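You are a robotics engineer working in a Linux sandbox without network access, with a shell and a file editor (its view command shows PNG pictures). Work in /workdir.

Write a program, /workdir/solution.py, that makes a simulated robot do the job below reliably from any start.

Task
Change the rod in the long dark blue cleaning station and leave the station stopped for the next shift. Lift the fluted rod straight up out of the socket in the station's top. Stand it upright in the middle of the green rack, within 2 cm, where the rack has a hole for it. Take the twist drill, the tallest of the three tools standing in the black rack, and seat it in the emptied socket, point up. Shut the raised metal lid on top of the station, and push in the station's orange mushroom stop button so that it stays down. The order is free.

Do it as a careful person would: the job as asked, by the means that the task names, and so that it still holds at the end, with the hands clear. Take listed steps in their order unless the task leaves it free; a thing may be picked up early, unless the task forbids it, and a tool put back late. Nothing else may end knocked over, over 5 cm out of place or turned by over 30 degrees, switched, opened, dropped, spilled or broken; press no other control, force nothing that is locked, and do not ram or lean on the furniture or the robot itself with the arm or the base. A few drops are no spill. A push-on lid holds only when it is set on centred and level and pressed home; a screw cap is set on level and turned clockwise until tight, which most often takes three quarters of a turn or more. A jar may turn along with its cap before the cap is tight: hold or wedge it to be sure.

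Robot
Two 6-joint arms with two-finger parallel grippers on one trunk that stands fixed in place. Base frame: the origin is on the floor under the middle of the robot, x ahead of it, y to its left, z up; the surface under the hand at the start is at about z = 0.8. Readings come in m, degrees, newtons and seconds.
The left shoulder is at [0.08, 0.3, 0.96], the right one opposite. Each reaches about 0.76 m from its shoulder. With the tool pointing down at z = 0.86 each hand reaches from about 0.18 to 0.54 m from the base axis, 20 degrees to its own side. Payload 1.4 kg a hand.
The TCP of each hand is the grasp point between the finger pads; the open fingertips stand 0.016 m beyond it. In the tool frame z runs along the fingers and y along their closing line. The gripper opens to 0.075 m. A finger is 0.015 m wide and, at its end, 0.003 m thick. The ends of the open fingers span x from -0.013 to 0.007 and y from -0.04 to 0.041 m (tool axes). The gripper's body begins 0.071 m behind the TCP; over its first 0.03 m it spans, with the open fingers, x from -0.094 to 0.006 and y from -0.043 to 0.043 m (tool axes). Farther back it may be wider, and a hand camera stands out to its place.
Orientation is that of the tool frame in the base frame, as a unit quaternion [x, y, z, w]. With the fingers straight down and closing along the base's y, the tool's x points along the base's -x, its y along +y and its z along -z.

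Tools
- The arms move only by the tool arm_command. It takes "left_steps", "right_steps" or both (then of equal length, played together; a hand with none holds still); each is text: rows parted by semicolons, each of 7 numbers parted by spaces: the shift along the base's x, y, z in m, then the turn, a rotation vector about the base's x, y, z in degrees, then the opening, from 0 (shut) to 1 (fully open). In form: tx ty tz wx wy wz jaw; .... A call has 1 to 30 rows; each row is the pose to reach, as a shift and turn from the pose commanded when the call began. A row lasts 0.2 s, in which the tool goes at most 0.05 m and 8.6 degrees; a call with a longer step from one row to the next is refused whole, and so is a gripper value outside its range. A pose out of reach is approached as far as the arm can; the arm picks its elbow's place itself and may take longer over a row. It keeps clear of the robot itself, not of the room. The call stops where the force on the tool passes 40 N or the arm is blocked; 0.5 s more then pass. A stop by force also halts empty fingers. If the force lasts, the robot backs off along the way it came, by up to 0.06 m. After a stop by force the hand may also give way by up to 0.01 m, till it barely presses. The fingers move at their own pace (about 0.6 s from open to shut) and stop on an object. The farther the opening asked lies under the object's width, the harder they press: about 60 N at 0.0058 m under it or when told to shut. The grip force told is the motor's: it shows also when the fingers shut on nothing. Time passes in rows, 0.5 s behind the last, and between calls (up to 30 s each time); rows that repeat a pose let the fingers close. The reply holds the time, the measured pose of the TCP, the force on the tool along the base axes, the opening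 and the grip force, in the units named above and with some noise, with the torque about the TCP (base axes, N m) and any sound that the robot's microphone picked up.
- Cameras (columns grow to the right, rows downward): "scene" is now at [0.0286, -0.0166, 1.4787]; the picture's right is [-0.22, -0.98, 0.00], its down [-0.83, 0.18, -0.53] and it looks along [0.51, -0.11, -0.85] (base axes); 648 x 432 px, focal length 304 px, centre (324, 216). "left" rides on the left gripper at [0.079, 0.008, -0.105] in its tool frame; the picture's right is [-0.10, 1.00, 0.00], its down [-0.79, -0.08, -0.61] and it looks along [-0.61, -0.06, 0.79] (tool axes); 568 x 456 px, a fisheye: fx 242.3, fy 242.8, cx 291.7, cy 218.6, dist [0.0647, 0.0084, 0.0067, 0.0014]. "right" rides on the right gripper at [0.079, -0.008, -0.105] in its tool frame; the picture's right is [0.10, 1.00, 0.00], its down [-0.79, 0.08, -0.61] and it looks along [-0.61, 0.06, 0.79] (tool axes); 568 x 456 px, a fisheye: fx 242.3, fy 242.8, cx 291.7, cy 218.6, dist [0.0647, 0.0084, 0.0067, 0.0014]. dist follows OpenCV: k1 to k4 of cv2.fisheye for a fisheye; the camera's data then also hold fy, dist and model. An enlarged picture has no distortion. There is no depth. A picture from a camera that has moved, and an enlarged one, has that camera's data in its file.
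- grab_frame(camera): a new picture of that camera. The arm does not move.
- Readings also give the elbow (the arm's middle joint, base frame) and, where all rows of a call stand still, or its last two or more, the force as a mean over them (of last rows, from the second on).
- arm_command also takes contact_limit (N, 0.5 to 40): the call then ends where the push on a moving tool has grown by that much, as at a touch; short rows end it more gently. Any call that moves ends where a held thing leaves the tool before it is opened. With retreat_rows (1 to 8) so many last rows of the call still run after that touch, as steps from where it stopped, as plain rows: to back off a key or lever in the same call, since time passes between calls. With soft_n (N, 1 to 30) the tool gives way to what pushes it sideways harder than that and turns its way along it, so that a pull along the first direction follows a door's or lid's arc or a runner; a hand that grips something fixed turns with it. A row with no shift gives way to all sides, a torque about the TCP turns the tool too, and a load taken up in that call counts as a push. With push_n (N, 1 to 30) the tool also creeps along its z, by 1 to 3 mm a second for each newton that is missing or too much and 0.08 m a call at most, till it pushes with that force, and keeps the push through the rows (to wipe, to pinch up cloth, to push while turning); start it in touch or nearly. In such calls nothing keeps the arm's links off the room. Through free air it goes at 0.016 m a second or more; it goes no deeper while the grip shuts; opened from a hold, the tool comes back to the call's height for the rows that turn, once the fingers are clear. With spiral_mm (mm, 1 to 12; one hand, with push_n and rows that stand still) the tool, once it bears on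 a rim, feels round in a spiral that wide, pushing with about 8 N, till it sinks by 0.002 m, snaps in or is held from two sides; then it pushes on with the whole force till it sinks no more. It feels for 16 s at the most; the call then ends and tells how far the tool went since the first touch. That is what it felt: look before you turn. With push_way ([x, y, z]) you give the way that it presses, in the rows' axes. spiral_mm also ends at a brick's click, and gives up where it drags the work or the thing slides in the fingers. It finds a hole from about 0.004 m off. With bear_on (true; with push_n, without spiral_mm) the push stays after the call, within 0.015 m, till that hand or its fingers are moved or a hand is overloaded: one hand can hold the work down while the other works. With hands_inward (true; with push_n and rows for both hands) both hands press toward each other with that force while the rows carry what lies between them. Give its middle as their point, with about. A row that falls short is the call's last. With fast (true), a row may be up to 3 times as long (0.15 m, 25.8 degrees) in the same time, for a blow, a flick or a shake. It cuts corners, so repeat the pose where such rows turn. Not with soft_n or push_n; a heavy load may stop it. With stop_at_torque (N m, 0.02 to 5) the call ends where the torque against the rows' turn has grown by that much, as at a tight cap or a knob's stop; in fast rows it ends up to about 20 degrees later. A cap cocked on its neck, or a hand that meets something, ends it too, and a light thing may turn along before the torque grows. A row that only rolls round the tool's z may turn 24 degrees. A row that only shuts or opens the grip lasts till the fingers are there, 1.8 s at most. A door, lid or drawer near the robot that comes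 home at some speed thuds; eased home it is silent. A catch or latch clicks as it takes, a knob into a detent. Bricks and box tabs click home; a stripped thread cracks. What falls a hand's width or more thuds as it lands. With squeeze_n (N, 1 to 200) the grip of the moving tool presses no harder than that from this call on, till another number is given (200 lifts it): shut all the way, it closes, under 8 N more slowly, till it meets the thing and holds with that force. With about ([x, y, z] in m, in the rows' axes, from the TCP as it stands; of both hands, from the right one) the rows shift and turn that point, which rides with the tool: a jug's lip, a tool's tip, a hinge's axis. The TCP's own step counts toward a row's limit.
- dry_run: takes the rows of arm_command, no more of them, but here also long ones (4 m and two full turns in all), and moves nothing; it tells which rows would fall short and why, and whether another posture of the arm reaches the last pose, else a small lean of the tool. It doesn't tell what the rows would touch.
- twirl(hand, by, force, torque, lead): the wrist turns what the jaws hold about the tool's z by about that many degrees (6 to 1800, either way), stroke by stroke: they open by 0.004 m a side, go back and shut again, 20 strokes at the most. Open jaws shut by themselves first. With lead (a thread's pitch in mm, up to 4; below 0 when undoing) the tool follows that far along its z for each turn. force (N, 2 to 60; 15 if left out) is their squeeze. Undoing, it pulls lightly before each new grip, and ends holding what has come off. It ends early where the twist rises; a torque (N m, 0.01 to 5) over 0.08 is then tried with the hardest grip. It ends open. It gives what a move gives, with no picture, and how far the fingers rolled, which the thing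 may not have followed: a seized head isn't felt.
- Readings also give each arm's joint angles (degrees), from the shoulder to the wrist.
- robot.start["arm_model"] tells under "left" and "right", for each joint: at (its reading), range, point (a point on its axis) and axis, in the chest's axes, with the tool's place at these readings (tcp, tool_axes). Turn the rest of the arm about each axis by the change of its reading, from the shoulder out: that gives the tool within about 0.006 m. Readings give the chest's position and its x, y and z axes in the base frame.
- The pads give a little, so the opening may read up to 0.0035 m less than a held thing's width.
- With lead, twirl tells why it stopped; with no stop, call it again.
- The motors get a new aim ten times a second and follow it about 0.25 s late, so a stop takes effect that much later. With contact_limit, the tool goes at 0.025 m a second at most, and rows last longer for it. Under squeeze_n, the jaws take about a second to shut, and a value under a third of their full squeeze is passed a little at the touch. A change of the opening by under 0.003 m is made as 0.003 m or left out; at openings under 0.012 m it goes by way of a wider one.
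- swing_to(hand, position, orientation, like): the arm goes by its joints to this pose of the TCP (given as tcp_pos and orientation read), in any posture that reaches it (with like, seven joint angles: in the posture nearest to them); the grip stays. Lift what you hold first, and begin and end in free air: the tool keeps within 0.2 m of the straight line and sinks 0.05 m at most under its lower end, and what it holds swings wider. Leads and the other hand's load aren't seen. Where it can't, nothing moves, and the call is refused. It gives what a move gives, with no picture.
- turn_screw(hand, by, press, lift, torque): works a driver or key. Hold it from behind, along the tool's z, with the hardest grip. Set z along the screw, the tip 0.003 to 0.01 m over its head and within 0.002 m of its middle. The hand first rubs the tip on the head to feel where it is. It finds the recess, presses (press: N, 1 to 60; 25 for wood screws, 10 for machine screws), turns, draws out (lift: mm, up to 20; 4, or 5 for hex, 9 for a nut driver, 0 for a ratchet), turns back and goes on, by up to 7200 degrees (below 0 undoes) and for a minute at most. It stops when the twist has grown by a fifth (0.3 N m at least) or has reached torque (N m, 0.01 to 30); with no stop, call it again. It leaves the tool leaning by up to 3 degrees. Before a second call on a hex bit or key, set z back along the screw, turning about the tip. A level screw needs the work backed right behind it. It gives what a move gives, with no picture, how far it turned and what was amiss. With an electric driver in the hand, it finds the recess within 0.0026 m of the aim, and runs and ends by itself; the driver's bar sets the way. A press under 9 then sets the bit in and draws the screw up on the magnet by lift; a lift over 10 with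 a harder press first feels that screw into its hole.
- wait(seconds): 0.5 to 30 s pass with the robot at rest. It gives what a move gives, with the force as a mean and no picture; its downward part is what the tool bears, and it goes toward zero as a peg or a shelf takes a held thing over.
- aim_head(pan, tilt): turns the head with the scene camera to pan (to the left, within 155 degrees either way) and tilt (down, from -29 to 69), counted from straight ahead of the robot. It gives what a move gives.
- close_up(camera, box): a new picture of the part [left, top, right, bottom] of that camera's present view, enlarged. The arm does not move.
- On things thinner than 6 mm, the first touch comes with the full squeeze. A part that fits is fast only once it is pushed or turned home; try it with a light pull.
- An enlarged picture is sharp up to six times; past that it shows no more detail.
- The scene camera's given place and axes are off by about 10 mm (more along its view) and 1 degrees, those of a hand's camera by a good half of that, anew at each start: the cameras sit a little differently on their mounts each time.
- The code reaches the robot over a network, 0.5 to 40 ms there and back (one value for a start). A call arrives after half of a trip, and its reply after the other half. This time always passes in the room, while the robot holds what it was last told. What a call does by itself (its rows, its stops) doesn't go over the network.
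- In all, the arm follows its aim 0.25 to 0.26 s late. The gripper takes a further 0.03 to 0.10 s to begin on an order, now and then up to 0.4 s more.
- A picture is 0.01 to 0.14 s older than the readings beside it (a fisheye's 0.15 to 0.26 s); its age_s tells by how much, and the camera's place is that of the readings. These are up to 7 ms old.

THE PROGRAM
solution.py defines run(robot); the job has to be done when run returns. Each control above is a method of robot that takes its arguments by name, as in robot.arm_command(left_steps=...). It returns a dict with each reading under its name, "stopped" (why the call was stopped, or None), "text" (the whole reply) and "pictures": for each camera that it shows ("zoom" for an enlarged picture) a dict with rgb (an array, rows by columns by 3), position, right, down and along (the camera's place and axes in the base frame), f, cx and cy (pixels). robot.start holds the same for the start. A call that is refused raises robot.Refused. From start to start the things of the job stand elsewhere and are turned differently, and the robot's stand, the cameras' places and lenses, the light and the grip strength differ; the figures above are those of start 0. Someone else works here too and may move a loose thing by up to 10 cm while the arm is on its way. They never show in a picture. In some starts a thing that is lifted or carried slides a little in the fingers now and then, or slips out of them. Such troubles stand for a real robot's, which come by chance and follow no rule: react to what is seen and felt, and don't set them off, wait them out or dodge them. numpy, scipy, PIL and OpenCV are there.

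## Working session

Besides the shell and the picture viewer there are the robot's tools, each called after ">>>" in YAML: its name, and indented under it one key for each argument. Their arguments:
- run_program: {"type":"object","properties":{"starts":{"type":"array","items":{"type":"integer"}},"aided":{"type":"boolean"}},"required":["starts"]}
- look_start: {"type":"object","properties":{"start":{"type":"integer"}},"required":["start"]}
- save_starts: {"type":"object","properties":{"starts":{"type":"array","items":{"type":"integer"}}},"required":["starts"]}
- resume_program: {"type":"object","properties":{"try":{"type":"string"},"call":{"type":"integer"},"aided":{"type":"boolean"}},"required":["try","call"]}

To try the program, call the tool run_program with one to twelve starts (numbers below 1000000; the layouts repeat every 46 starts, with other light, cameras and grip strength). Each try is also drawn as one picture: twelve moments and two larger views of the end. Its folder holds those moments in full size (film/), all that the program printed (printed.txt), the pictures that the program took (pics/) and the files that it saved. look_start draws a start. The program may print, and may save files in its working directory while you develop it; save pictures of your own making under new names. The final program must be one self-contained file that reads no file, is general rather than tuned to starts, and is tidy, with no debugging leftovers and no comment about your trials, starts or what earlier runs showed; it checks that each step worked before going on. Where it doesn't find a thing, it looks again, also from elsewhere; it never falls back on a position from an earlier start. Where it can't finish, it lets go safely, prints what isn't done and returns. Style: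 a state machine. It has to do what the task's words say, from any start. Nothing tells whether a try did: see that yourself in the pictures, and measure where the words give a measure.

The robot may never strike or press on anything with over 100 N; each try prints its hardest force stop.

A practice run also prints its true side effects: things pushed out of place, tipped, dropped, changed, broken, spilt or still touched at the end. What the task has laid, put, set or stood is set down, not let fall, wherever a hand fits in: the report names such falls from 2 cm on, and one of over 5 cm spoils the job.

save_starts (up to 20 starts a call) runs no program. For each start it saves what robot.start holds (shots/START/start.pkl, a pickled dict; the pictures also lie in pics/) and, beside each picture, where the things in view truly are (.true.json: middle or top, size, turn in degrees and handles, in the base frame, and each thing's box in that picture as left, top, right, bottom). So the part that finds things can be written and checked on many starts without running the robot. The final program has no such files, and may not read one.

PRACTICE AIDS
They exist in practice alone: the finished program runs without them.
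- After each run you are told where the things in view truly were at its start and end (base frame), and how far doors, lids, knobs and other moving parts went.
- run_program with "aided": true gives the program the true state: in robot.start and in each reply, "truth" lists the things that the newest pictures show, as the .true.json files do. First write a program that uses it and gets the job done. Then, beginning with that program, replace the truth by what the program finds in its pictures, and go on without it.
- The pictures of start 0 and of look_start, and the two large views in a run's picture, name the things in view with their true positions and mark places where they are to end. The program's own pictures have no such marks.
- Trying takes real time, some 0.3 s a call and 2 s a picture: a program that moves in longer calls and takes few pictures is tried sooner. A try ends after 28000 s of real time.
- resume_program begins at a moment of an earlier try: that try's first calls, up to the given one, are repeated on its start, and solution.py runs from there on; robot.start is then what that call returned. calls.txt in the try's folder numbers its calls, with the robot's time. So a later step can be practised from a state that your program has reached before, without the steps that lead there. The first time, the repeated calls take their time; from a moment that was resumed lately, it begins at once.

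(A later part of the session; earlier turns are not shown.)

View /workdir/shots/0/pics/000_scene.png

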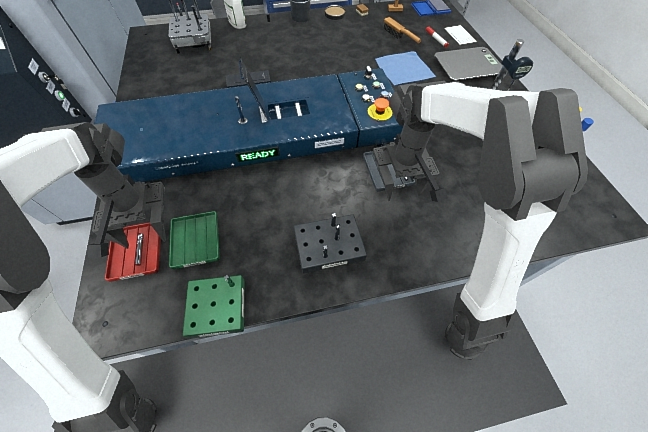

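```bash
cd /workdir; cat > tab.py <<'E'
import json,pickle,sys,glob,os
ss=sorted(int(os.path.basename(p)) for p in glob.glob('shots/*'))
def things(s):
    d={}
    for c in ['scene','left','right']:
        for t in json.load(open(f'shots/{s}/pics/000_{c}.true.json'))['things']:
            k=(t['name'],tuple(t.get('centre',t.get('top'))))
            d.setdefault(k,t)
    return list(d.values())
if __name__=='__main__':
  for name in ['fluted','station rod socket','lid','stop','finished','incoming','drill','short']:
    print('==',name)
    for s in ss:
        for t in things(s):
            if name in t['name']:
                print(s,{k:v for k,v in t.items() if k not in('name','box','moves')})
  for s in ss:
    st=pickle.load(open(f'shots/{s}/start.pkl','rb'))
    print(s,st['left_tcp_pos'],st['right_tcp_pos'],st['chest position'],st['head pan, tilt'],st['pictures']['scene']['position'],st['pictures']['scene']['f'],st['pictures']['left']['f'])
  print(set(t['name'] for s in ss for t in things(s)))
E
python3 tab.py
```

```text
== fluted
0 {'centre': [0.742, 0.061, 0.906], 'size': [0.01, 0.01, 0.1], 'yaw': 0.0, 'tilt': 0, 'foot_top_z': [0.856, 0.956]}
1 {'centre': [0.742, 0.061, 0.906], 'size': [0.01, 0.01, 0.1], 'yaw': 0.0, 'tilt': 0, 'foot_top_z': [0.856, 0.956]}
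2 {'centre': [0.742, 0.061, 0.906], 'size': [0.01, 0.01, 0.1], 'yaw': 0.0, 'tilt': 0, 'foot_top_z': [0.856, 0.956]}
3 {'centre': [0.742, 0.061, 0.906], 'size': [0.01, 0.01, 0.1], 'yaw': 0.0, 'tilt': 0, 'foot_top_z': [0.856, 0.956]}
4 {'centre': [0.742, 0.261, 0.906], 'size': [0.01, 0.01, 0.1], 'yaw': 0.0, 'tilt': 0, 'foot_top_z': [0.856, 0.956]}
5 {'centre': [0.742, 0.461, 0.906], 'size': [0.01, 0.01, 0.1], 'yaw': 0.0, 'tilt': 0, 'foot_top_z': [0.856, 0.956]}
6 {'centre': [0.742, 0.061, 0.906], 'size': [0.01, 0.01, 0.1], 'yaw': 0.0, 'tilt': 0, 'foot_top_z': [0.856, 0.956]}
7 {'centre': [0.742, 0.061, 0.906], 'size': [0.01, 0.01, 0.1], 'yaw': 0.0, 'tilt': 0, 'foot_top_z': [0.856, 0.956]}
8 {'centre': [0.742, 0.311, 0.906], 'size': [0.01, 0.01, 0.1], 'yaw': 0.0, 'tilt': 0, 'foot_top_z': [0.856, 0.956]}
9 {'centre': [0.742, 0.211, 0.906], 'size': [0.01, 0.01, 0.1], 'yaw': 0.0, 'tilt': 0, 'foot_top_z': [0.856, 0.956]}
10 {'centre': [0.742, 0.261, 0.906], 'size': [0.01, 0.01, 0.1], 'yaw': 0.0, 'tilt': 0, 'foot_top_z': [0.856, 0.956]}
11 {'centre': [0.742, 0.061, 0.906], 'size': [0.01, 0.01, 0.1], 'yaw': 0.0, 'tilt': 0, 'foot_top_z': [0.856, 0.956]}
12 {'centre': [0.742, -0.139, 0.906], 'size': [0.01, 0.01, 0.1], 'yaw': 0.0, 'tilt': 0, 'foot_top_z': [0.856, 0.956]}
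13 {'centre': [0.742, 0.061, 0.906], 'size': [0.01, 0.01, 0.1], 'yaw': 0.0, 'tilt': 0, 'foot_top_z': [0.856, 0.956]}
14 {'centre': [0.742, 0.161, 0.906], 'size': [0.01, 0.01, 0.1], 'yaw': 0.0, 'tilt': 0, 'foot_top_z': [0.856, 0.956]}
15 {'centre': [0.742, 0.061, 0.906], 'size': [0.01, 0.01, 0.1], 'yaw': 0.0, 'tilt': 0, 'foot_top_z': [0.856, 0.956]}
16 {'centre': [0.742, 0.061, 0.906], 'size': [0.01, 0.01, 0.1], 'yaw': 0.0, 'tilt': 0, 'foot_top_z': [0.856, 0.956]}
17 {'centre': [0.742, 0.061, 0.906], 'size': [0.01, 0.01, 0.1], 'yaw': 0.0, 'tilt': 0, 'foot_top_z': [0.856, 0.956]}
18 {'centre': [0.742, 0.061, 0.906], 'size': [0.01, 0.01, 0.1], 'yaw': 0.0, 'tilt': 0, 'foot_top_z': [0.856, 0.956]}
19 {'centre': [0.742, 0.161, 0.906], 'size': [0.01, 0.01, 0.1], 'yaw': 0.0, 'tilt': 0, 'foot_top_z': [0.856, 0.956]}
== station rod socket
0 {'top': [0.742, 0.061, 0.856], 'size': [0.011, 0.011], 'yaw': 0.0}
1 {'top': [0.742, 0.061, 0.856], 'size': [0.011, 0.011], 'yaw': 0.0}
2 {'top': [0.742, 0.061, 0.856], 'size': [0.011, 0.011], 'yaw': 0.0}
3 {'top': [0.742, 0.061, 0.856], 'size': [0.011, 0.011], 'yaw': 0.0}
4 {'top': [0.742, 0.261, 0.856], 'size': [0.011, 0.011], 'yaw': 0.0}
6 {'top': [0.742, 0.061, 0.856], 'size': [0.011, 0.011], 'yaw': 0.0}
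7 {'top': [0.742, 0.061, 0.856], 'size': [0.011, 0.011], 'yaw': 0.0}
8 {'top': [0.742, 0.311, 0.856], 'size': [0.011, 0.011], 'yaw': 0.0}
9 {'top': [0.742, 0.211, 0.856], 'size': [0.011, 0.011], 'yaw': 0.0}
10 {'top': [0.742, 0.261, 0.856], 'size': [0.011, 0.011], 'yaw': 0.0}
11 {'top': [0.742, 0.061, 0.856], 'size': [0.011, 0.011], 'yaw': 0.0}
12 {'top': [0.742, -0.139, 0.856], 'size': [0.011, 0.011], 'yaw': 0.0}
13 {'top': [0.742, 0.061, 0.856], 'size': [0.011, 0.011], 'yaw': 0.0}
14 {'top': [0.742, 0.161, 0.856], 'size': [0.011, 0.011], 'yaw': 0.0}
15 {'top': [0.742, 0.061, 0.856], 'size': [0.011, 0.011], 'yaw': 0.0}
16 {'top': [0.742, 0.061, 0.856], 'size': [0.011, 0.011], 'yaw': 0.0}
17 {'top': [0.742, 0.061, 0.856], 'size': [0.011, 0.011], 'yaw': 0.0}
18 {'top': [0.742, 0.061, 0.856], 'size': [0.011, 0.011], 'yaw': 0.0}
19 {'top': [0.742, 0.161, 0.856], 'size': [0.011, 0.011], 'yaw': 0.0}
== lid
0 {'centre': [0.764, 0.01, 0.946], 'handles': [[0.764, 0.035, 1.014]], 'axis': [-1.0, 0.0, 0.0], 'pivot': [0.725, -0.004, 0.878], 'now': 105.0, 'shut_open': [0.0, 105.0]}
1 {'centre': [0.764, 0.01, 0.946], 'handles': [[0.764, 0.035, 1.014]], 'axis': [-1.0, 0.0, 0.0], 'pivot': [0.725, -0.004, 0.878], 'now': 105.0, 'shut_open': [0.0, 105.0]}
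2 {'centre': [0.764, 0.01, 0.946], 'handles': [[0.764, 0.035, 1.014]], 'axis': [-1.0, 0.0, 0.0], 'pivot': [0.725, -0.004, 0.878], 'now': 105.0, 'shut_open': [0.0, 105.0]}
3 {'centre': [0.764, 0.01, 0.946], 'handles': [[0.764, 0.035, 1.014]], 'axis': [-1.0, 0.0, 0.0], 'pivot': [0.725, -0.004, 0.878], 'now': 105.0, 'shut_open': [0.0, 105.0]}
4 {'centre': [0.764, 0.21, 0.946], 'handles': [[0.764, 0.235, 1.014]], 'axis': [-1.0, 0.0, 0.0], 'pivot': [0.725, 0.196, 0.878], 'now': 105.0, 'shut_open': [0.0, 105.0]}
5 {'centre': [0.764, 0.41, 0.946], 'handles': [[0.764, 0.435, 1.014]], 'axis': [-1.0, 0.0, 0.0], 'pivot': [0.725, 0.396, 0.878], 'now': 105.0, 'shut_open': [0.0, 105.0]}
6 {'centre': [0.764, 0.01, 0.946], 'handles': [[0.764, 0.035, 1.014]], 'axis': [-1.0, 0.0, 0.0], 'pivot': [0.725, -0.004, 0.878], 'now': 105.0, 'shut_open': [0.0, 105.0]}
7 {'centre': [0.764, 0.01, 0.946], 'handles': [[0.764, 0.035, 1.014]], 'axis': [-1.0, 0.0, 0.0], 'pivot': [0.725, -0.004, 0.878], 'now': 105.0, 'shut_open': [0.0, 105.0]}
8 {'centre': [0.764, 0.26, 0.946], 'handles': [[0.764, 0.285, 1.014]], 'axis': [-1.0, 0.0, 0.0], 'pivot': [0.725, 0.246, 0.878], 'now': 105.0, 'shut_open': [0.0, 105.0]}
9 {'centre': [0.764, 0.16, 0.946], 'handles': [[0.764, 0.185, 1.014]], 'axis': [-1.0, 0.0, 0.0], 'pivot': [0.725, 0.146, 0.878], 'now': 105.0, 'shut_open': [0.0, 105.0]}
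10 {'centre': [0.764, 0.21, 0.946], 'handles': [[0.764, 0.235, 1.014]], 'axis': [-1.0, 0.0, 0.0], 'pivot': [0.725, 0.196, 0.878], 'now': 105.0, 'shut_open': [0.0, 105.0]}
11 {'centre': [0.764, 0.01, 0.946], 'handles': [[0.764, 0.035, 1.014]], 'axis': [-1.0, 0.0, 0.0], 'pivot': [0.725, -0.004, 0.878], 'now': 105.0, 'shut_open': [0.0, 105.0]}
12 {'centre': [0.764, -0.19, 0.946], 'handles': [[0.764, -0.165, 1.014]], 'axis': [-1.0, 0.0, 0.0], 'pivot': [0.725, -0.204, 0.878], 'now': 105.0, 'shut_open': [0.0, 105.0]}
13 {'centre': [0.764, 0.01, 0.946], 'handles': [[0.764, 0.035, 1.014]], 'axis': [-1.0, 0.0, 0.0], 'pivot': [0.725, -0.004, 0.878], 'now': 105.0, 'shut_open': [0.0, 105.0]}
14 {'centre': [0.764, 0.11, 0.946], 'handles': [[0.764, 0.135, 1.014]], 'axis': [-1.0, 0.0, 0.0], 'pivot': [0.725, 0.096, 0.878], 'now': 105.0, 'shut_open': [0.0, 105.0]}
15 {'centre': [0.764, 0.01, 0.946], 'handles': [[0.764, 0.035, 1.014]], 'axis': [-1.0, 0.0, 0.0], 'pivot': [0.725, -0.004, 0.878], 'now': 105.0, 'shut_open': [0.0, 105.0]}
16 {'centre': [0.764, 0.01, 0.946], 'handles': [[0.764, 0.035, 1.014]], 'axis': [-1.0, 0.0, 0.0], 'pivot': [0.725, -0.004, 0.878], 'now': 105.0, 'shut_open': [0.0, 105.0]}
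17 {'centre': [0.764, 0.01, 0.946], 'handles': [[0.764, 0.035, 1.014]], 'axis': [-1.0, 0.0, 0.0], 'pivot': [0.725, -0.004, 0.878], 'now': 105.0, 'shut_open': [0.0, 105.0]}
18 {'centre': [0.764, 0.01, 0.946], 'handles': [[0.764, 0.035, 1.014]], 'axis': [-1.0, 0.0, 0.0], 'pivot': [0.725, -0.004, 0.878], 'now': 105.0, 'shut_open': [0.0, 105.0]}
19 {'centre': [0.764, 0.11, 0.946], 'handles': [[0.764, 0.135, 1.014]], 'axis': [-1.0, 0.0, 0.0], 'pivot': [0.725, 0.096, 0.878], 'now': 105.0, 'shut_open': [0.0, 105.0]}
== stop
0 {'centre': [0.696, -0.337, 0.899], 'handles': [[0.696, -0.337, 0.904]], 'axis': [0.0, 0.0, -1.0], 'now': 0.0, 'shut_open': [0.0, 0.006]}
1 {'centre': [0.696, -0.337, 0.899], 'handles': [[0.696, -0.337, 0.904]], 'axis': [0.0, 0.0, -1.0], 'now': 0.0, 'shut_open': [0.0, 0.006]}
2 {'centre': [0.696, -0.337, 0.899], 'handles': [[0.696, -0.337, 0.904]], 'axis': [0.0, 0.0, -1.0], 'now': 0.0, 'shut_open': [0.0, 0.006]}
3 {'centre': [0.696, -0.337, 0.899], 'handles': [[0.696, -0.337, 0.904]], 'axis': [0.0, 0.0, -1.0], 'now': 0.0, 'shut_open': [0.0, 0.006]}
4 {'centre': [0.696, -0.137, 0.899], 'handles': [[0.696, -0.137, 0.904]], 'axis': [0.0, 0.0, -1.0], 'now': 0.0, 'shut_open': [0.0, 0.006]}
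5 {'centre': [0.696, 0.063, 0.899], 'handles': [[0.696, 0.063, 0.904]], 'axis': [0.0, 0.0, -1.0], 'now': 0.0, 'shut_open': [0.0, 0.006]}
6 {'centre': [0.696, -0.337, 0.899], 'handles': [[0.696, -0.337, 0.904]], 'axis': [0.0, 0.0, -1.0], 'now': 0.0, 'shut_open': [0.0, 0.006]}
7 {'centre': [0.696, -0.337, 0.899], 'handles': [[0.696, -0.337, 0.904]], 'axis': [0.0, 0.0, -1.0], 'now': 0.0, 'shut_open': [0.0, 0.006]}
8 {'centre': [0.696, -0.087, 0.899], 'handles': [[0.696, -0.087, 0.904]], 'axis': [0.0, 0.0, -1.0], 'now': 0.0, 'shut_open': [0.0, 0.006]}
9 {'centre': [0.696, -0.187, 0.899], 'handles': [[0.696, -0.187, 0.904]], 'axis': [0.0, 0.0, -1.0], 'now': 0.0, 'shut_open': [0.0, 0.006]}
10 {'centre': [0.696, -0.137, 0.899], 'handles': [[0.696, -0.137, 0.904]], 'axis': [0.0, 0.0, -1.0], 'now': 0.0, 'shut_open': [0.0, 0.006]}
11 {'centre': [0.696, -0.337, 0.899], 'handles': [[0.696, -0.337, 0.904]], 'axis': [0.0, 0.0, -1.0], 'now': 0.0, 'shut_open': [0.0, 0.006]}
12 {'centre': [0.696, -0.537, 0.899], 'handles': [[0.696, -0.537, 0.904]], 'axis': [0.0, 0.0, -1.0], 'now': 0.0, 'shut_open': [0.0, 0.006]}
13 {'centre': [0.696, -0.337, 0.899], 'handles': [[0.696, -0.337, 0.904]], 'axis': [0.0, 0.0, -1.0], 'now': 0.0, 'shut_open': [0.0, 0.006]}
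14 {'centre': [0.696, -0.237, 0.899], 'handles': [[0.696, -0.237, 0.904]], 'axis': [0.0, 0.0, -1.0], 'now': 0.0, 'shut_open': [0.0, 0.006]}
14 {'centre': [0.757, -0.211, 0.882], 'handles': [[0.757, -0.211, 0.886]], 'axis': [0.0, 0.0, -1.0], 'now': -0.0, 'shut_open': [0.0, 0.004]}
15 {'centre': [0.696, -0.337, 0.899], 'handles': [[0.696, -0.337, 0.904]], 'axis': [0.0, 0.0, -1.0], 'now': 0.0, 'shut_open': [0.0, 0.006]}
16 {'centre': [0.696, -0.337, 0.899], 'handles': [[0.696, -0.337, 0.904]], 'axis': [0.0, 0.0, -1.0], 'now': 0.0, 'shut_open': [0.0, 0.006]}
17 {'centre': [0.696, -0.337, 0.899], 'handles': [[0.696, -0.337, 0.904]], 'axis': [0.0, 0.0, -1.0], 'now': 0.0, 'shut_open': [0.0, 0.006]}
18 {'centre': [0.696, -0.337, 0.899], 'handles': [[0.696, -0.337, 0.904]], 'axis': [0.0, 0.0, -1.0], 'now': 0.0, 'shut_open': [0.0, 0.006]}
19 {'centre': [0.696, -0.237, 0.899], 'handles': [[0.696, -0.237, 0.904]], 'axis': [0.0, 0.0, -1.0], 'now': 0.0, 'shut_open': [0.0, 0.006]}
== finished
0 {'centre': [0.242, 0.174, 0.817], 'size': [0.116, 0.116, 0.034], 'yaw': -6.0, 'tilt': 0, 'foot_top_z': [0.8, 0.834]}
1 {'centre': [0.28, 0.128, 0.817], 'size': [0.116, 0.116, 0.034], 'yaw': 49.0, 'tilt': 0, 'foot_top_z': [0.8, 0.834]}
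2 {'centre': [0.308, 0.12, 0.817], 'size': [0.116, 0.116, 0.034], 'yaw': 165.0, 'tilt': 0, 'foot_top_z': [0.8, 0.834]}
3 {'centre': [0.291, 0.109, 0.817], 'size': [0.116, 0.116, 0.034], 'yaw': 98.0, 'tilt': 0, 'foot_top_z': [0.8, 0.834]}
4 {'centre': [0.4, 0.257, 0.817], 'size': [0.116, 0.116, 0.034], 'yaw': 96.0, 'tilt': 0, 'foot_top_z': [0.8, 0.834]}
5 {'centre': [0.339, 0.482, 0.817], 'size': [0.116, 0.116, 0.034], 'yaw': -78.0, 'tilt': 0, 'foot_top_z': [0.8, 0.834]}
6 {'centre': [0.373, 0.115, 0.817], 'size': [0.116, 0.116, 0.034], 'yaw': 126.0, 'tilt': 0, 'foot_top_z': [0.8, 0.834]}
7 {'centre': [0.254, 0.073, 0.817], 'size': [0.116, 0.116, 0.034], 'yaw': 105.0, 'tilt': 0, 'foot_top_z': [0.8, 0.834]}
8 {'centre': [0.453, 0.308, 0.817], 'size': [0.116, 0.116, 0.034], 'yaw': 91.0, 'tilt': 0, 'foot_top_z': [0.8, 0.834]}
9 {'centre': [0.377, 0.27, 0.817], 'size': [0.116, 0.116, 0.034], 'yaw': 25.0, 'tilt': 0, 'foot_top_z': [0.8, 0.834]}
10 {'centre': [0.406, 0.266, 0.817], 'size': [0.116, 0.116, 0.034], 'yaw': 179.0, 'tilt': 0, 'foot_top_z': [0.8, 0.834]}
11 {'centre': [0.349, 0.056, 0.817], 'size': [0.116, 0.116, 0.034], 'yaw': -98.0, 'tilt': 0, 'foot_top_z': [0.8, 0.834]}
12 {'centre': [0.274, -0.101, 0.817], 'size': [0.116, 0.116, 0.034], 'yaw': 97.0, 'tilt': 0, 'foot_top_z': [0.8, 0.834]}
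13 {'centre': [0.364, 0.076, 0.817], 'size': [0.116, 0.116, 0.034], 'yaw': 159.0, 'tilt': 0, 'foot_top_z': [0.8, 0.834]}
14 {'centre': [0.411, 0.106, 0.817], 'size': [0.116, 0.116, 0.034], 'yaw': 73.0, 'tilt': 0, 'foot_top_z': [0.8, 0.834]}
15 {'centre': [0.37, 0.223, 0.817], 'size': [0.116, 0.116, 0.034], 'yaw': 93.0, 'tilt': 0, 'foot_top_z': [0.8, 0.834]}
16 {'centre': [0.26, 0.119, 0.817], 'size': [0.116, 0.116, 0.034], 'yaw': -156.0, 'tilt': 0, 'foot_top_z': [0.8, 0.834]}
17 {'centre': [0.379, 0.089, 0.817], 'size': [0.116, 0.116, 0.034], 'yaw': 91.0, 'tilt': 0, 'foot_top_z': [0.8, 0.834]}
18 {'centre': [0.29, 0.156, 0.817], 'size': [0.116, 0.116, 0.034], 'yaw': -167.0, 'tilt': 0, 'foot_top_z': [0.8, 0.834]}
19 {'centre': [0.368, 0.171, 0.817], 'size': [0.116, 0.116, 0.034], 'yaw': 151.0, 'tilt': 0, 'foot_top_z': [0.8, 0.834]}
== incoming
0 {'centre': [0.337, -0.1, 0.817], 'size': [0.116, 0.154, 0.034], 'yaw': 0.0, 'tilt': 0, 'foot_top_z': [0.8, 0.834]}
1 {'centre': [0.366, -0.1, 0.817], 'size': [0.116, 0.154, 0.034], 'yaw': 0.0, 'tilt': 0, 'foot_top_z': [0.8, 0.834]}
2 {'centre': [0.408, -0.1, 0.817], 'size': [0.116, 0.154, 0.034], 'yaw': 0.0, 'tilt': 0, 'foot_top_z': [0.8, 0.834]}
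3 {'centre': [0.358, -0.1, 0.817], 'size': [0.116, 0.154, 0.034], 'yaw': 0.0, 'tilt': 0, 'foot_top_z': [0.8, 0.834]}
4 {'centre': [0.371, 0.1, 0.817], 'size': [0.116, 0.154, 0.034], 'yaw': 0.0, 'tilt': 0, 'foot_top_z': [0.8, 0.834]}
5 {'centre': [0.45, 0.264, 0.817], 'size': [0.116, 0.154, 0.034], 'yaw': 0.0, 'tilt': 0, 'foot_top_z': [0.8, 0.834]}
6 {'centre': [0.45, -0.165, 0.817], 'size': [0.116, 0.154, 0.034], 'yaw': 0.0, 'tilt': 0, 'foot_top_z': [0.8, 0.834]}
7 {'centre': [0.271, -0.1, 0.817], 'size': [0.116, 0.154, 0.034], 'yaw': 0.0, 'tilt': 0, 'foot_top_z': [0.8, 0.834]}
8 {'centre': [0.403, 0.15, 0.817], 'size': [0.116, 0.154, 0.034], 'yaw': 0.0, 'tilt': 0, 'foot_top_z': [0.8, 0.834]}
9 {'centre': [0.45, -0.023, 0.817], 'size': [0.116, 0.154, 0.034], 'yaw': 0.0, 'tilt': 0, 'foot_top_z': [0.8, 0.834]}
10 {'centre': [0.332, 0.1, 0.817], 'size': [0.116, 0.154, 0.034], 'yaw': 0.0, 'tilt': 0, 'foot_top_z': [0.8, 0.834]}
11 {'centre': [0.45, -0.165, 0.817], 'size': [0.116, 0.154, 0.034], 'yaw': 0.0, 'tilt': 0, 'foot_top_z': [0.8, 0.834]}
12 {'centre': [0.37, -0.294, 0.817], 'size': [0.116, 0.154, 0.034], 'yaw': 2.0, 'tilt': 0, 'foot_top_z': [0.8, 0.834]}
13 {'centre': [0.415, -0.1, 0.817], 'size': [0.116, 0.154, 0.034], 'yaw': 0.0, 'tilt': 0, 'foot_top_z': [0.8, 0.834]}
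14 {'centre': [0.45, -0.072, 0.817], 'size': [0.116, 0.154, 0.034], 'yaw': 0.0, 'tilt': 0, 'foot_top_z': [0.8, 0.834]}
15 {'centre': [0.45, -0.025, 0.817], 'size': [0.116, 0.154, 0.034], 'yaw': 0.0, 'tilt': 0, 'foot_top_z': [0.8, 0.834]}
16 {'centre': [0.362, -0.1, 0.817], 'size': [0.116, 0.154, 0.034], 'yaw': 0.0, 'tilt': 0, 'foot_top_z': [0.8, 0.834]}
17 {'centre': [0.336, -0.1, 0.817], 'size': [0.116, 0.154, 0.034], 'yaw': 0.0, 'tilt': 0, 'foot_top_z': [0.8, 0.834]}
18 {'centre': [0.382, -0.1, 0.817], 'size': [0.116, 0.154, 0.034], 'yaw': 0.0, 'tilt': 0, 'foot_top_z': [0.8, 0.834]}
19 {'centre': [0.45, -0.035, 0.817], 'size': [0.116, 0.154, 0.034], 'yaw': 0.0, 'tilt': 0, 'foot_top_z': [0.8, 0.834]}
== drill
0 {'centre': [0.337, -0.119, 0.852], 'size': [0.01, 0.01, 0.089], 'yaw': 141.0, 'tilt': 0, 'foot_top_z': [0.808, 0.897]}
1 {'centre': [0.366, -0.119, 0.852], 'size': [0.01, 0.01, 0.089], 'yaw': 141.0, 'tilt': 0, 'foot_top_z': [0.808, 0.897]}
2 {'centre': [0.408, -0.119, 0.852], 'size': [0.01, 0.01, 0.089], 'yaw': 141.0, 'tilt': 0, 'foot_top_z': [0.808, 0.897]}
3 {'centre': [0.358, -0.119, 0.852], 'size': [0.01, 0.01, 0.089], 'yaw': 141.0, 'tilt': 0, 'foot_top_z': [0.808, 0.897]}
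4 {'centre': [0.371, 0.081, 0.852], 'size': [0.01, 0.01, 0.089], 'yaw': 141.0, 'tilt': 0, 'foot_top_z': [0.808, 0.897]}
5 {'centre': [0.45, 0.245, 0.852], 'size': [0.01, 0.01, 0.089], 'yaw': 141.0, 'tilt': 0, 'foot_top_z': [0.808, 0.897]}
6 {'centre': [0.45, -0.184, 0.852], 'size': [0.01, 0.01, 0.089], 'yaw': 141.0, 'tilt': 0, 'foot_top_z': [0.808, 0.897]}
7 {'centre': [0.271, -0.119, 0.852], 'size': [0.01, 0.01, 0.089], 'yaw': 141.0, 'tilt': 0, 'foot_top_z': [0.808, 0.897]}
8 {'centre': [0.403, 0.131, 0.852], 'size': [0.01, 0.01, 0.089], 'yaw': 141.0, 'tilt': 0, 'foot_top_z': [0.808, 0.897]}
9 {'centre': [0.45, -0.042, 0.852], 'size': [0.01, 0.01, 0.089], 'yaw': 141.0, 'tilt': 0, 'foot_top_z': [0.808, 0.897]}
10 {'centre': [0.332, 0.081, 0.852], 'size': [0.01, 0.01, 0.089], 'yaw': 141.0, 'tilt': 0, 'foot_top_z': [0.808, 0.897]}
11 {'centre': [0.45, -0.184, 0.852], 'size': [0.01, 0.01, 0.089], 'yaw': 141.0, 'tilt': 0, 'foot_top_z': [0.808, 0.897]}
12 {'centre': [0.371, -0.313, 0.852], 'size': [0.01, 0.01, 0.089], 'yaw': 143.0, 'tilt': 0, 'foot_top_z': [0.808, 0.897]}
13 {'centre': [0.415, -0.119, 0.852], 'size': [0.01, 0.01, 0.089], 'yaw': 141.0, 'tilt': 0, 'foot_top_z': [0.808, 0.897]}
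14 {'centre': [0.45, -0.091, 0.852], 'size': [0.01, 0.01, 0.089], 'yaw': 141.0, 'tilt': 0, 'foot_top_z': [0.808, 0.897]}
15 {'centre': [0.45, -0.044, 0.852], 'size': [0.01, 0.01, 0.089], 'yaw': 141.0, 'tilt': 0, 'foot_top_z': [0.808, 0.897]}
16 {'centre': [0.362, -0.119, 0.852], 'size': [0.01, 0.01, 0.089], 'yaw': 141.0, 'tilt': 0, 'foot_top_z': [0.808, 0.897]}
17 {'centre': [0.336, -0.119, 0.852], 'size': [0.01, 0.01, 0.089], 'yaw': 141.0, 'tilt': 0, 'foot_top_z': [0.808, 0.897]}
18 {'centre': [0.382, -0.119, 0.852], 'size': [0.01, 0.01, 0.089], 'yaw': 141.0, 'tilt': 0, 'foot_top_z': [0.808, 0.897]}
19 {'centre': [0.45, -0.054, 0.852], 'size': [0.01, 0.01, 0.089], 'yaw': 141.0, 'tilt': 0, 'foot_top_z': [0.808, 0.897]}
== short
0 {'centre': [0.375, -0.119, 0.844], 'size': [0.01, 0.01, 0.072], 'yaw': -125.0, 'tilt': 0, 'foot_top_z': [0.808, 0.88]}
0 {'centre': [0.276, 0.133, 0.844], 'size': [0.01, 0.01, 0.072], 'yaw': -6.0, 'tilt': 0, 'foot_top_z': [0.808, 0.88]}
0 {'centre': [0.299, -0.081, 0.844], 'size': [0.01, 0.01, 0.072], 'yaw': 47.0, 'tilt': 0, 'foot_top_z': [0.808, 0.88]}
1 {'centre': [0.334, 0.131, 0.844], 'size': [0.01, 0.01, 0.072], 'yaw': 49.0, 'tilt': 0, 'foot_top_z': [0.808, 0.88]}
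1 {'centre': [0.404, -0.119, 0.844], 'size': [0.01, 0.01, 0.072], 'yaw': -125.0, 'tilt': 0, 'foot_top_z': [0.808, 0.88]}
1 {'centre': [0.328, -0.081, 0.844], 'size': [0.01, 0.01, 0.072], 'yaw': 47.0, 'tilt': 0, 'foot_top_z': [0.808, 0.88]}
2 {'centre': [0.281, 0.167, 0.844], 'size': [0.01, 0.01, 0.072], 'yaw': 165.0, 'tilt': 0, 'foot_top_z': [0.808, 0.88]}
2 {'centre': [0.446, -0.119, 0.844], 'size': [0.01, 0.01, 0.072], 'yaw': -125.0, 'tilt': 0, 'foot_top_z': [0.808, 0.88]}
2 {'centre': [0.37, -0.081, 0.844], 'size': [0.01, 0.01, 0.072], 'yaw': 47.0, 'tilt': 0, 'foot_top_z': [0.808, 0.88]}
3 {'centre': [0.323, 0.152, 0.844], 'size': [0.01, 0.01, 0.072], 'yaw': 98.0, 'tilt': 0, 'foot_top_z': [0.808, 0.88]}
3 {'centre': [0.396, -0.119, 0.844], 'size': [0.01, 0.01, 0.072], 'yaw': -125.0, 'tilt': 0, 'foot_top_z': [0.808, 0.88]}
3 {'centre': [0.32, -0.081, 0.844], 'size': [0.01, 0.01, 0.072], 'yaw': 47.0, 'tilt': 0, 'foot_top_z': [0.808, 0.88]}
4 {'centre': [0.434, 0.299, 0.844], 'size': [0.01, 0.01, 0.072], 'yaw': 96.0, 'tilt': 0, 'foot_top_z': [0.808, 0.88]}
4 {'centre': [0.333, 0.119, 0.844], 'size': [0.01, 0.01, 0.072], 'yaw': 47.0, 'tilt': 0, 'foot_top_z': [0.808, 0.88]}
4 {'centre': [0.409, 0.081, 0.844], 'size': [0.01, 0.01, 0.072], 'yaw': -125.0, 'tilt': 0, 'foot_top_z': [0.808, 0.88]}
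5 {'centre': [0.412, 0.283, 0.844], 'size': [0.01, 0.01, 0.072], 'yaw': 47.0, 'tilt': 0, 'foot_top_z': [0.808, 0.88]}
5 {'centre': [0.488, 0.245, 0.844], 'size': [0.01, 0.01, 0.072], 'yaw': -125.0, 'tilt': 0, 'foot_top_z': [0.808, 0.88]}
5 {'centre': [0.31, 0.437, 0.844], 'size': [0.01, 0.01, 0.072], 'yaw': -78.0, 'tilt': 0, 'foot_top_z': [0.808, 0.88]}
6 {'centre': [0.382, 0.168, 0.844], 'size': [0.01, 0.01, 0.072], 'yaw': 126.0, 'tilt': 0, 'foot_top_z': [0.808, 0.88]}
6 {'centre': [0.488, -0.184, 0.844], 'size': [0.01, 0.01, 0.072], 'yaw': -125.0, 'tilt': 0, 'foot_top_z': [0.808, 0.88]}
6 {'centre': [0.412, -0.146, 0.844], 'size': [0.01, 0.01, 0.072], 'yaw': 47.0, 'tilt': 0, 'foot_top_z': [0.808, 0.88]}
7 {'centre': [0.309, -0.119, 0.844], 'size': [0.01, 0.01, 0.072], 'yaw': -125.0, 'tilt': 0, 'foot_top_z': [0.808, 0.88]}
7 {'centre': [0.281, 0.119, 0.844], 'size': [0.01, 0.01, 0.072], 'yaw': 105.0, 'tilt': 0, 'foot_top_z': [0.808, 0.88]}
7 {'centre': [0.233, -0.081, 0.844], 'size': [0.01, 0.01, 0.072], 'yaw': 47.0, 'tilt': 0, 'foot_top_z': [0.808, 0.88]}
8 {'centre': [0.49, 0.347, 0.844], 'size': [0.01, 0.01, 0.072], 'yaw': 91.0, 'tilt': 0, 'foot_top_z': [0.808, 0.88]}
8 {'centre': [0.365, 0.169, 0.844], 'size': [0.01, 0.01, 0.072], 'yaw': 47.0, 'tilt': 0, 'foot_top_z': [0.808, 0.88]}
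8 {'centre': [0.441, 0.131, 0.844], 'size': [0.01, 0.01, 0.072], 'yaw': -125.0, 'tilt': 0, 'foot_top_z': [0.808, 0.88]}
9 {'centre': [0.427, 0.251, 0.844], 'size': [0.01, 0.01, 0.072], 'yaw': 25.0, 'tilt': 0, 'foot_top_z': [0.808, 0.88]}
9 {'centre': [0.488, -0.042, 0.844], 'size': [0.01, 0.01, 0.072], 'yaw': -125.0, 'tilt': 0, 'foot_top_z': [0.808, 0.88]}
9 {'centre': [0.412, -0.004, 0.844], 'size': [0.01, 0.01, 0.072], 'yaw': 47.0, 'tilt': 0, 'foot_top_z': [0.808, 0.88]}
10 {'centre': [0.368, 0.304, 0.844], 'size': [0.01, 0.01, 0.072], 'yaw': 179.0, 'tilt': 0, 'foot_top_z': [0.808, 0.88]}
10 {'centre': [0.294, 0.119, 0.844], 'size': [0.01, 0.01, 0.072], 'yaw': 47.0, 'tilt': 0, 'foot_top_z': [0.808, 0.88]}
10 {'centre': [0.37, 0.081, 0.844], 'size': [0.01, 0.01, 0.072], 'yaw': -125.0, 'tilt': 0, 'foot_top_z': [0.808, 0.88]}
11 {'centre': [0.488, -0.184, 0.844], 'size': [0.01, 0.01, 0.072], 'yaw': -125.0, 'tilt': 0, 'foot_top_z': [0.808, 0.88]}
11 {'centre': [0.412, -0.146, 0.844], 'size': [0.01, 0.01, 0.072], 'yaw': 47.0, 'tilt': 0, 'foot_top_z': [0.808, 0.88]}
11 {'centre': [0.306, 0.024, 0.844], 'size': [0.01, 0.01, 0.072], 'yaw': -98.0, 'tilt': 0, 'foot_top_z': [0.808, 0.88]}
12 {'centre': [0.409, -0.312, 0.844], 'size': [0.01, 0.01, 0.072], 'yaw': -124.0, 'tilt': 0, 'foot_top_z': [0.808, 0.88]}
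12 {'centre': [0.332, -0.277, 0.844], 'size': [0.01, 0.01, 0.072], 'yaw': 49.0, 'tilt': 0, 'foot_top_z': [0.808, 0.88]}
12 {'centre': [0.307, -0.059, 0.844], 'size': [0.01, 0.01, 0.072], 'yaw': 97.0, 'tilt': 0, 'foot_top_z': [0.808, 0.88]}
13 {'centre': [0.342, 0.125, 0.844], 'size': [0.01, 0.01, 0.072], 'yaw': 159.0, 'tilt': 0, 'foot_top_z': [0.808, 0.88]}
13 {'centre': [0.453, -0.119, 0.844], 'size': [0.01, 0.01, 0.072], 'yaw': -125.0, 'tilt': 0, 'foot_top_z': [0.808, 0.88]}
13 {'centre': [0.377, -0.081, 0.844], 'size': [0.01, 0.01, 0.072], 'yaw': 47.0, 'tilt': 0, 'foot_top_z': [0.808, 0.88]}
14 {'centre': [0.458, 0.131, 0.844], 'size': [0.01, 0.01, 0.072], 'yaw': 73.0, 'tilt': 0, 'foot_top_z': [0.808, 0.88]}
14 {'centre': [0.488, -0.091, 0.844], 'size': [0.01, 0.01, 0.072], 'yaw': -125.0, 'tilt': 0, 'foot_top_z': [0.808, 0.88]}
14 {'centre': [0.412, -0.053, 0.844], 'size': [0.01, 0.01, 0.072], 'yaw': 47.0, 'tilt': 0, 'foot_top_z': [0.808, 0.88]}
15 {'centre': [0.406, 0.263, 0.844], 'size': [0.01, 0.01, 0.072], 'yaw': 93.0, 'tilt': 0, 'foot_top_z': [0.808, 0.88]}
15 {'centre': [0.488, -0.044, 0.844], 'size': [0.01, 0.01, 0.072], 'yaw': -125.0, 'tilt': 0, 'foot_top_z': [0.808, 0.88]}
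15 {'centre': [0.412, -0.006, 0.844], 'size': [0.01, 0.01, 0.072], 'yaw': 47.0, 'tilt': 0, 'foot_top_z': [0.808, 0.88]}
16 {'centre': [0.4, -0.119, 0.844], 'size': [0.01, 0.01, 0.072], 'yaw': -125.0, 'tilt': 0, 'foot_top_z': [0.808, 0.88]}
16 {'centre': [0.324, -0.081, 0.844], 'size': [0.01, 0.01, 0.072], 'yaw': 47.0, 'tilt': 0, 'foot_top_z': [0.808, 0.88]}
16 {'centre': [0.21, 0.138, 0.844], 'size': [0.01, 0.01, 0.072], 'yaw': -156.0, 'tilt': 0, 'foot_top_z': [0.808, 0.88]}
17 {'centre': [0.416, 0.128, 0.844], 'size': [0.01, 0.01, 0.072], 'yaw': 91.0, 'tilt': 0, 'foot_top_z': [0.808, 0.88]}
17 {'centre': [0.374, -0.119, 0.844], 'size': [0.01, 0.01, 0.072], 'yaw': -125.0, 'tilt': 0, 'foot_top_z': [0.808, 0.88]}
17 {'centre': [0.298, -0.081, 0.844], 'size': [0.01, 0.01, 0.072], 'yaw': 47.0, 'tilt': 0, 'foot_top_z': [0.808, 0.88]}
18 {'centre': [0.42, -0.119, 0.844], 'size': [0.01, 0.01, 0.072], 'yaw': -125.0, 'tilt': 0, 'foot_top_z': [0.808, 0.88]}
18 {'centre': [0.244, 0.184, 0.844], 'size': [0.01, 0.01, 0.072], 'yaw': -167.0, 'tilt': 0, 'foot_top_z': [0.808, 0.88]}
18 {'centre': [0.344, -0.081, 0.844], 'size': [0.01, 0.01, 0.072], 'yaw': 47.0, 'tilt': 0, 'foot_top_z': [0.808, 0.88]}
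19 {'centre': [0.353, 0.223, 0.844], 'size': [0.01, 0.01, 0.072], 'yaw': 151.0, 'tilt': 0, 'foot_top_z': [0.808, 0.88]}
19 {'centre': [0.488, -0.054, 0.844], 'size': [0.01, 0.01, 0.072], 'yaw': -125.0, 'tilt': 0, 'foot_top_z': [0.808, 0.88]}
19 {'centre': [0.412, -0.016, 0.844], 'size': [0.01, 0.01, 0.072], 'yaw': 47.0, 'tilt': 0, 'foot_top_z': [0.808, 0.88]}
0 [0.3984, 0.3021, 0.8852] [0.3962, -0.3002, 0.8843] [0.0001, 0.0001, 0.9601] [-12.5, 58.3] [ 0.0286 -0.0166  1.4787] 304.4 242.3
1 [0.3948, 0.2998, 0.8882] [0.3977, -0.3025, 0.8846] [-0.0003, -0.0001, 0.9602] [1.4, 60.4] [0.0277 0.0018 1.476 ] 250.5 242.3
2 [0.3989, 0.3008, 0.8856] [0.3969, -0.3035, 0.8846] [-0.0001, -0.0, 0.96] [1.6, 54.3] [0.0355 0.0023 1.4842] 277.0 242.3
3 [0.3983, 0.302, 0.8855] [0.3988, -0.2997, 0.8844] [-0.0001, 0.0001, 0.96] [-12.0, 57.5] [ 0.0298 -0.0161  1.4798] 287.7 242.3
4 [0.3963, 0.2982, 0.8854] [0.3974, -0.3029, 0.8842] [0.0002, -0.0, 0.9599] [11.5, 42.5] [0.0465 0.0188 1.5024] 298.7 242.3
5 [0.3975, 0.3008, 0.8856] [0.3983, -0.3007, 0.8844] [-0.0, 0.0001, 0.9601] [29.7, 44.8] [0.0341 0.0456 1.4987] 261.4 242.3
6 [0.399, 0.3032, 0.885] [0.3971, -0.3029, 0.8844] [-0.0002, -0.0, 0.9601] [2.4, 48.0] [0.0428 0.0037 1.4936] 284.0 242.3
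7 [0.3991, 0.2976, 0.8852] [0.3995, -0.2999, 0.8844] [-0.0002, -0.0001, 0.9599] [-4.0, 56.8] [ 0.0322 -0.0056  1.4807] 303.5 242.3
8 [0.3973, 0.297, 0.8849] [0.397, -0.2967, 0.8843] [0.0, 0.0001, 0.9602] [6.9, 41.0] [0.049  0.0115 1.5049] 321.2 242.3
9 [0.3931, 0.3002, 0.8911] [0.3966, -0.2979, 0.8843] [-0.0002, -0.0001, 0.9601] [21.1, 56.0] [0.0281 0.0287 1.4818] 285.6 242.3
10 [0.3983, 0.2996, 0.8859] [0.3972, -0.3029, 0.8842] [0.0001, 0.0001, 0.9601] [-4.1, 48.0] [ 0.0428 -0.0063  1.4937] 289.9 242.3
11 [0.394, 0.3014, 0.8912] [0.3996, -0.3, 0.8846] [-0.0, 0.0, 0.9602] [-26.6, 59.4] [ 0.0211 -0.0336  1.4773] 245.3 242.3
12 [0.3974, 0.2997, 0.8856] [0.398, -0.3049, 0.8849] [0.0001, -0.0, 0.9601] [-33.9, 52.1] [ 0.0239 -0.047   1.4874] 279.6 242.3
13 [0.3974, 0.3002, 0.8857] [0.398, -0.3026, 0.8844] [-0.0001, -0.0, 0.9599] [-4.1, 47.0] [ 0.0437 -0.0065  1.4952] 315.2 242.3
14 [0.3994, 0.3029, 0.8855] [0.3967, -0.3029, 0.8845] [-0.0001, 0.0001, 0.96] [-11.0, 57.5] [ 0.0302 -0.0147  1.4798] 256.3 242.3
15 [0.3061, 0.3024, 0.885] [0.3976, -0.3015, 0.8846] [-0.0001, -0.0001, 0.9601] [-6.8, 53.8] [ 0.0357 -0.0097  1.485 ] 292.9 242.3
16 [0.3971, 0.2992, 0.885] [0.3977, -0.2997, 0.8843] [-0.0001, 0.0002, 0.9598] [-4.7, 54.7] [ 0.035  -0.0067  1.4837] 301.0 242.3
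17 [0.3965, 0.3026, 0.8855] [0.3983, -0.3026, 0.8845] [0.0, -0.0001, 0.9599] [-10.9, 52.9] [ 0.0358 -0.0157  1.4862] 328.1 242.3
18 [0.3997, 0.3003, 0.885] [0.3938, -0.2987, 0.884] [-0.0001, -0.0, 0.96] [5.7, 50.3] [0.04   0.0085 1.4901] 301.7 242.3
19 [0.3982, 0.3007, 0.8869] [0.3993, -0.2997, 0.8857] [-0.0001, 0.0001, 0.9601] [4.5, 53.5] [0.0363 0.0065 1.4854] 289.5 242.3
{'incoming rod rack', 'thick end mill', 'red rod tray', 'tube stand', 'grey rod tray', 'fluted ball-nose rod', 'station emergency stop', 'carbide drill', 'station rod socket', 'finished rod rack', 'demagnetiser lid', 'short end mill', 'packing tube', 'tube cap', 'stop button', 'carbide rod blank', 'green rod tray', 'blow button'}
```

```bash
cd /workdir; python3 -c "
import cv2,numpy as np
for k in range(0,20,6):
    ims=[cv2.imread(f'shots/{s}/pics/000_scene.png') if s<20 else np.zeros((432,648,3),np.uint8) for s in range(k,k+6)]
    cv2.imwrite(f'pics/m{k}.png',np.vstack([np.hstack(ims[0:2]),np.hstack(ims[2:4]),np.hstack(ims[4:6])]))
"
```

```text
(no output)
```

View /workdir/pics/m0.png

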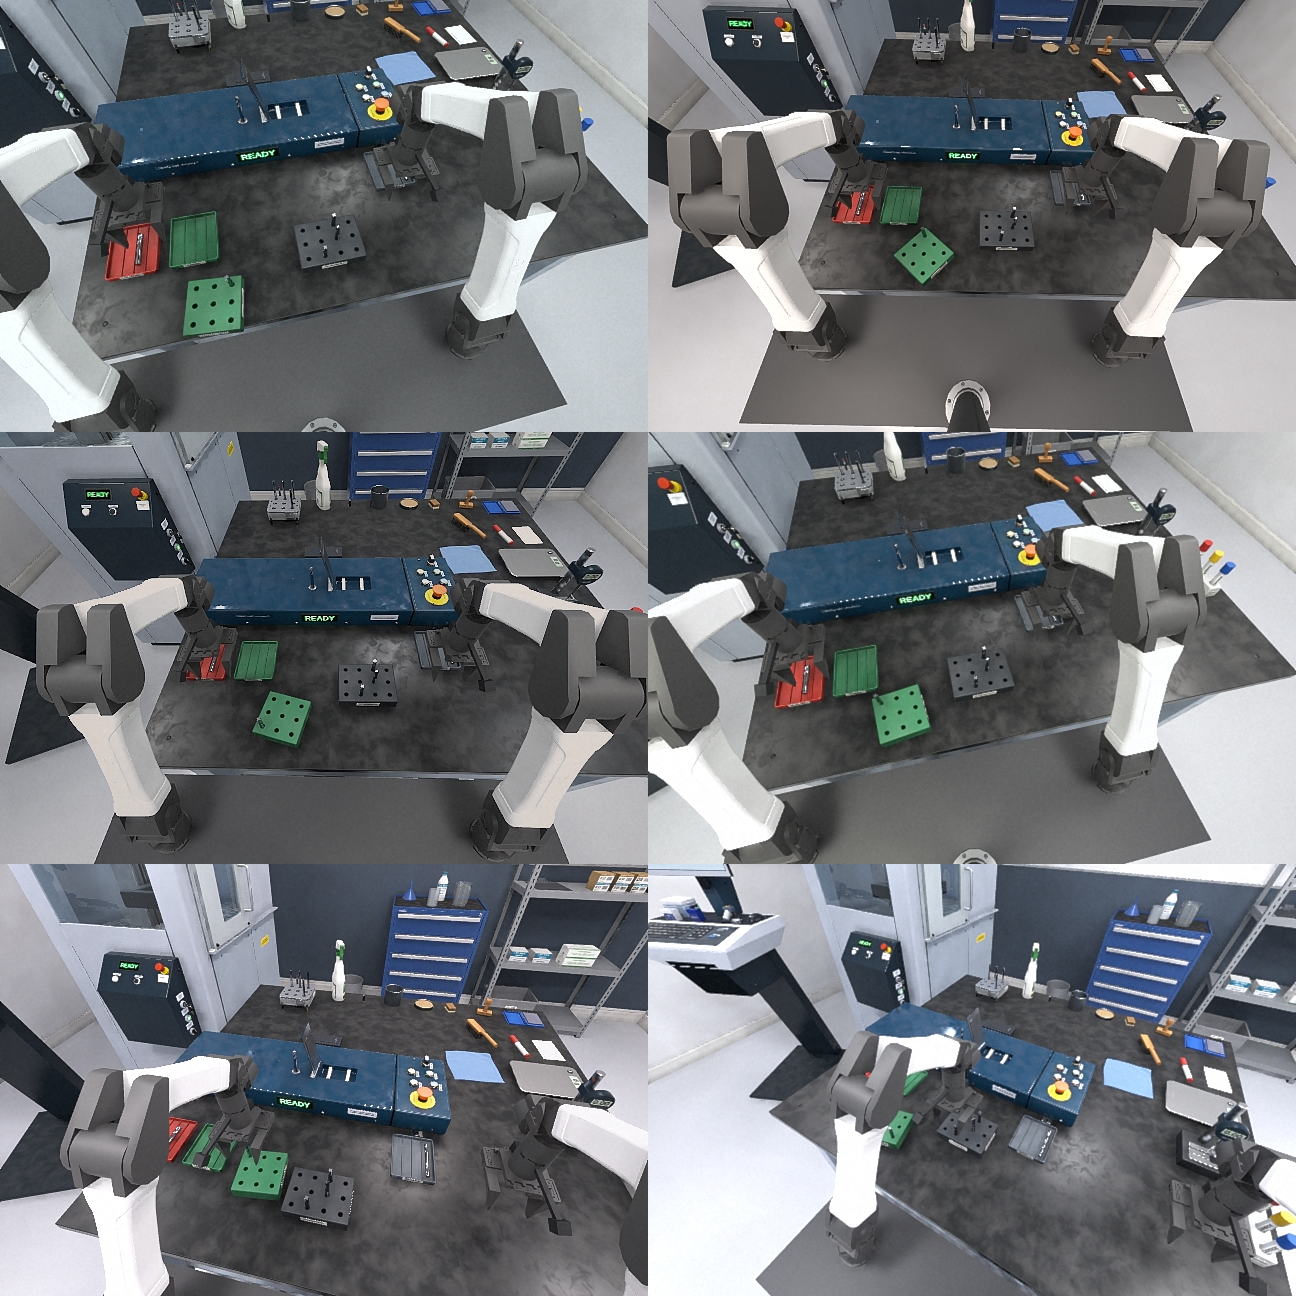

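>>> save_starts:
  starts: [20,21,22,23,24,25,26,27,28,29,30,31,32,33,34,35,36,37,38,39]

```text
shots/20: start.pkl, pics/000_scene.true.json, pics/000_right.true.json, pics/000_left.true.json
shots/21: start.pkl, pics/000_scene.true.json, pics/000_right.true.json, pics/000_left.true.json
shots/22: start.pkl, pics/000_scene.true.json, pics/000_right.true.json, pics/000_left.true.json
shots/23: start.pkl, pics/000_scene.true.json, pics/000_right.true.json, pics/000_left.true.json
shots/24: start.pkl, pics/000_scene.true.json, pics/000_right.true.json, pics/000_left.true.json
shots/25: start.pkl, pics/000_scene.true.json, pics/000_right.true.json, pics/000_left.true.json
shots/26: start.pkl, pics/000_scene.true.json, pics/000_right.true.json, pics/000_left.true.json
shots/27: start.pkl, pics/000_scene.true.json, pics/000_right.true.json, pics/000_left.true.json
shots/28: start.pkl, pics/000_scene.true.json, pics/000_right.true.json, pics/000_left.true.json
shots/29: start.pkl, pics/000_scene.true.json, pics/000_right.true.json, pics/000_left.true.json
shots/30: start.pkl, pics/000_scene.true.json, pics/000_right.true.json, pics/000_left.true.json
shots/31: start.pkl, pics/000_scene.true.json, pics/000_right.true.json, pics/000_left.true.json
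shots/32: start.pkl, pics/000_scene.true.json, pics/000_right.true.json, pics/000_left.true.json
shots/33: start.pkl, pics/000_scene.true.json, pics/000_right.true.json, pics/000_left.true.json
shots/34: start.pkl, pics/000_scene.true.json, pics/000_right.true.json, pics/000_left.true.json
shots/35: start.pkl, pics/000_scene.true.json, pics/000_right.true.json, pics/000_left.true.json
shots/36: start.pkl, pics/000_scene.true.json, pics/000_right.true.json, pics/000_left.true.json
shots/37: start.pkl, pics/000_scene.true.json, pics/000_right.true.json, pics/000_left.true.json
shots/38: start.pkl, pics/000_scene.true.json, pics/000_right.true.json, pics/000_left.true.json
shots/39: start.pkl, pics/000_scene.true.json, pics/000_right.true.json, pics/000_left.true.json
```

>>> save_starts:
  starts: [40,41,42,43,44,45]

```text
shots/40: start.pkl, pics/000_scene.true.json, pics/000_right.true.json, pics/000_left.true.json
shots/41: start.pkl, pics/000_scene.true.json, pics/000_right.true.json, pics/000_left.true.json
shots/42: start.pkl, pics/000_scene.true.json, pics/000_right.true.json, pics/000_left.true.json
shots/43: start.pkl, pics/000_scene.true.json, pics/000_right.true.json, pics/000_left.true.json
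shots/44: start.pkl, pics/000_scene.true.json, pics/000_right.true.json, pics/000_left.true.json
shots/45: start.pkl, pics/000_scene.true.json, pics/000_right.true.json, pics/000_left.true.json
```

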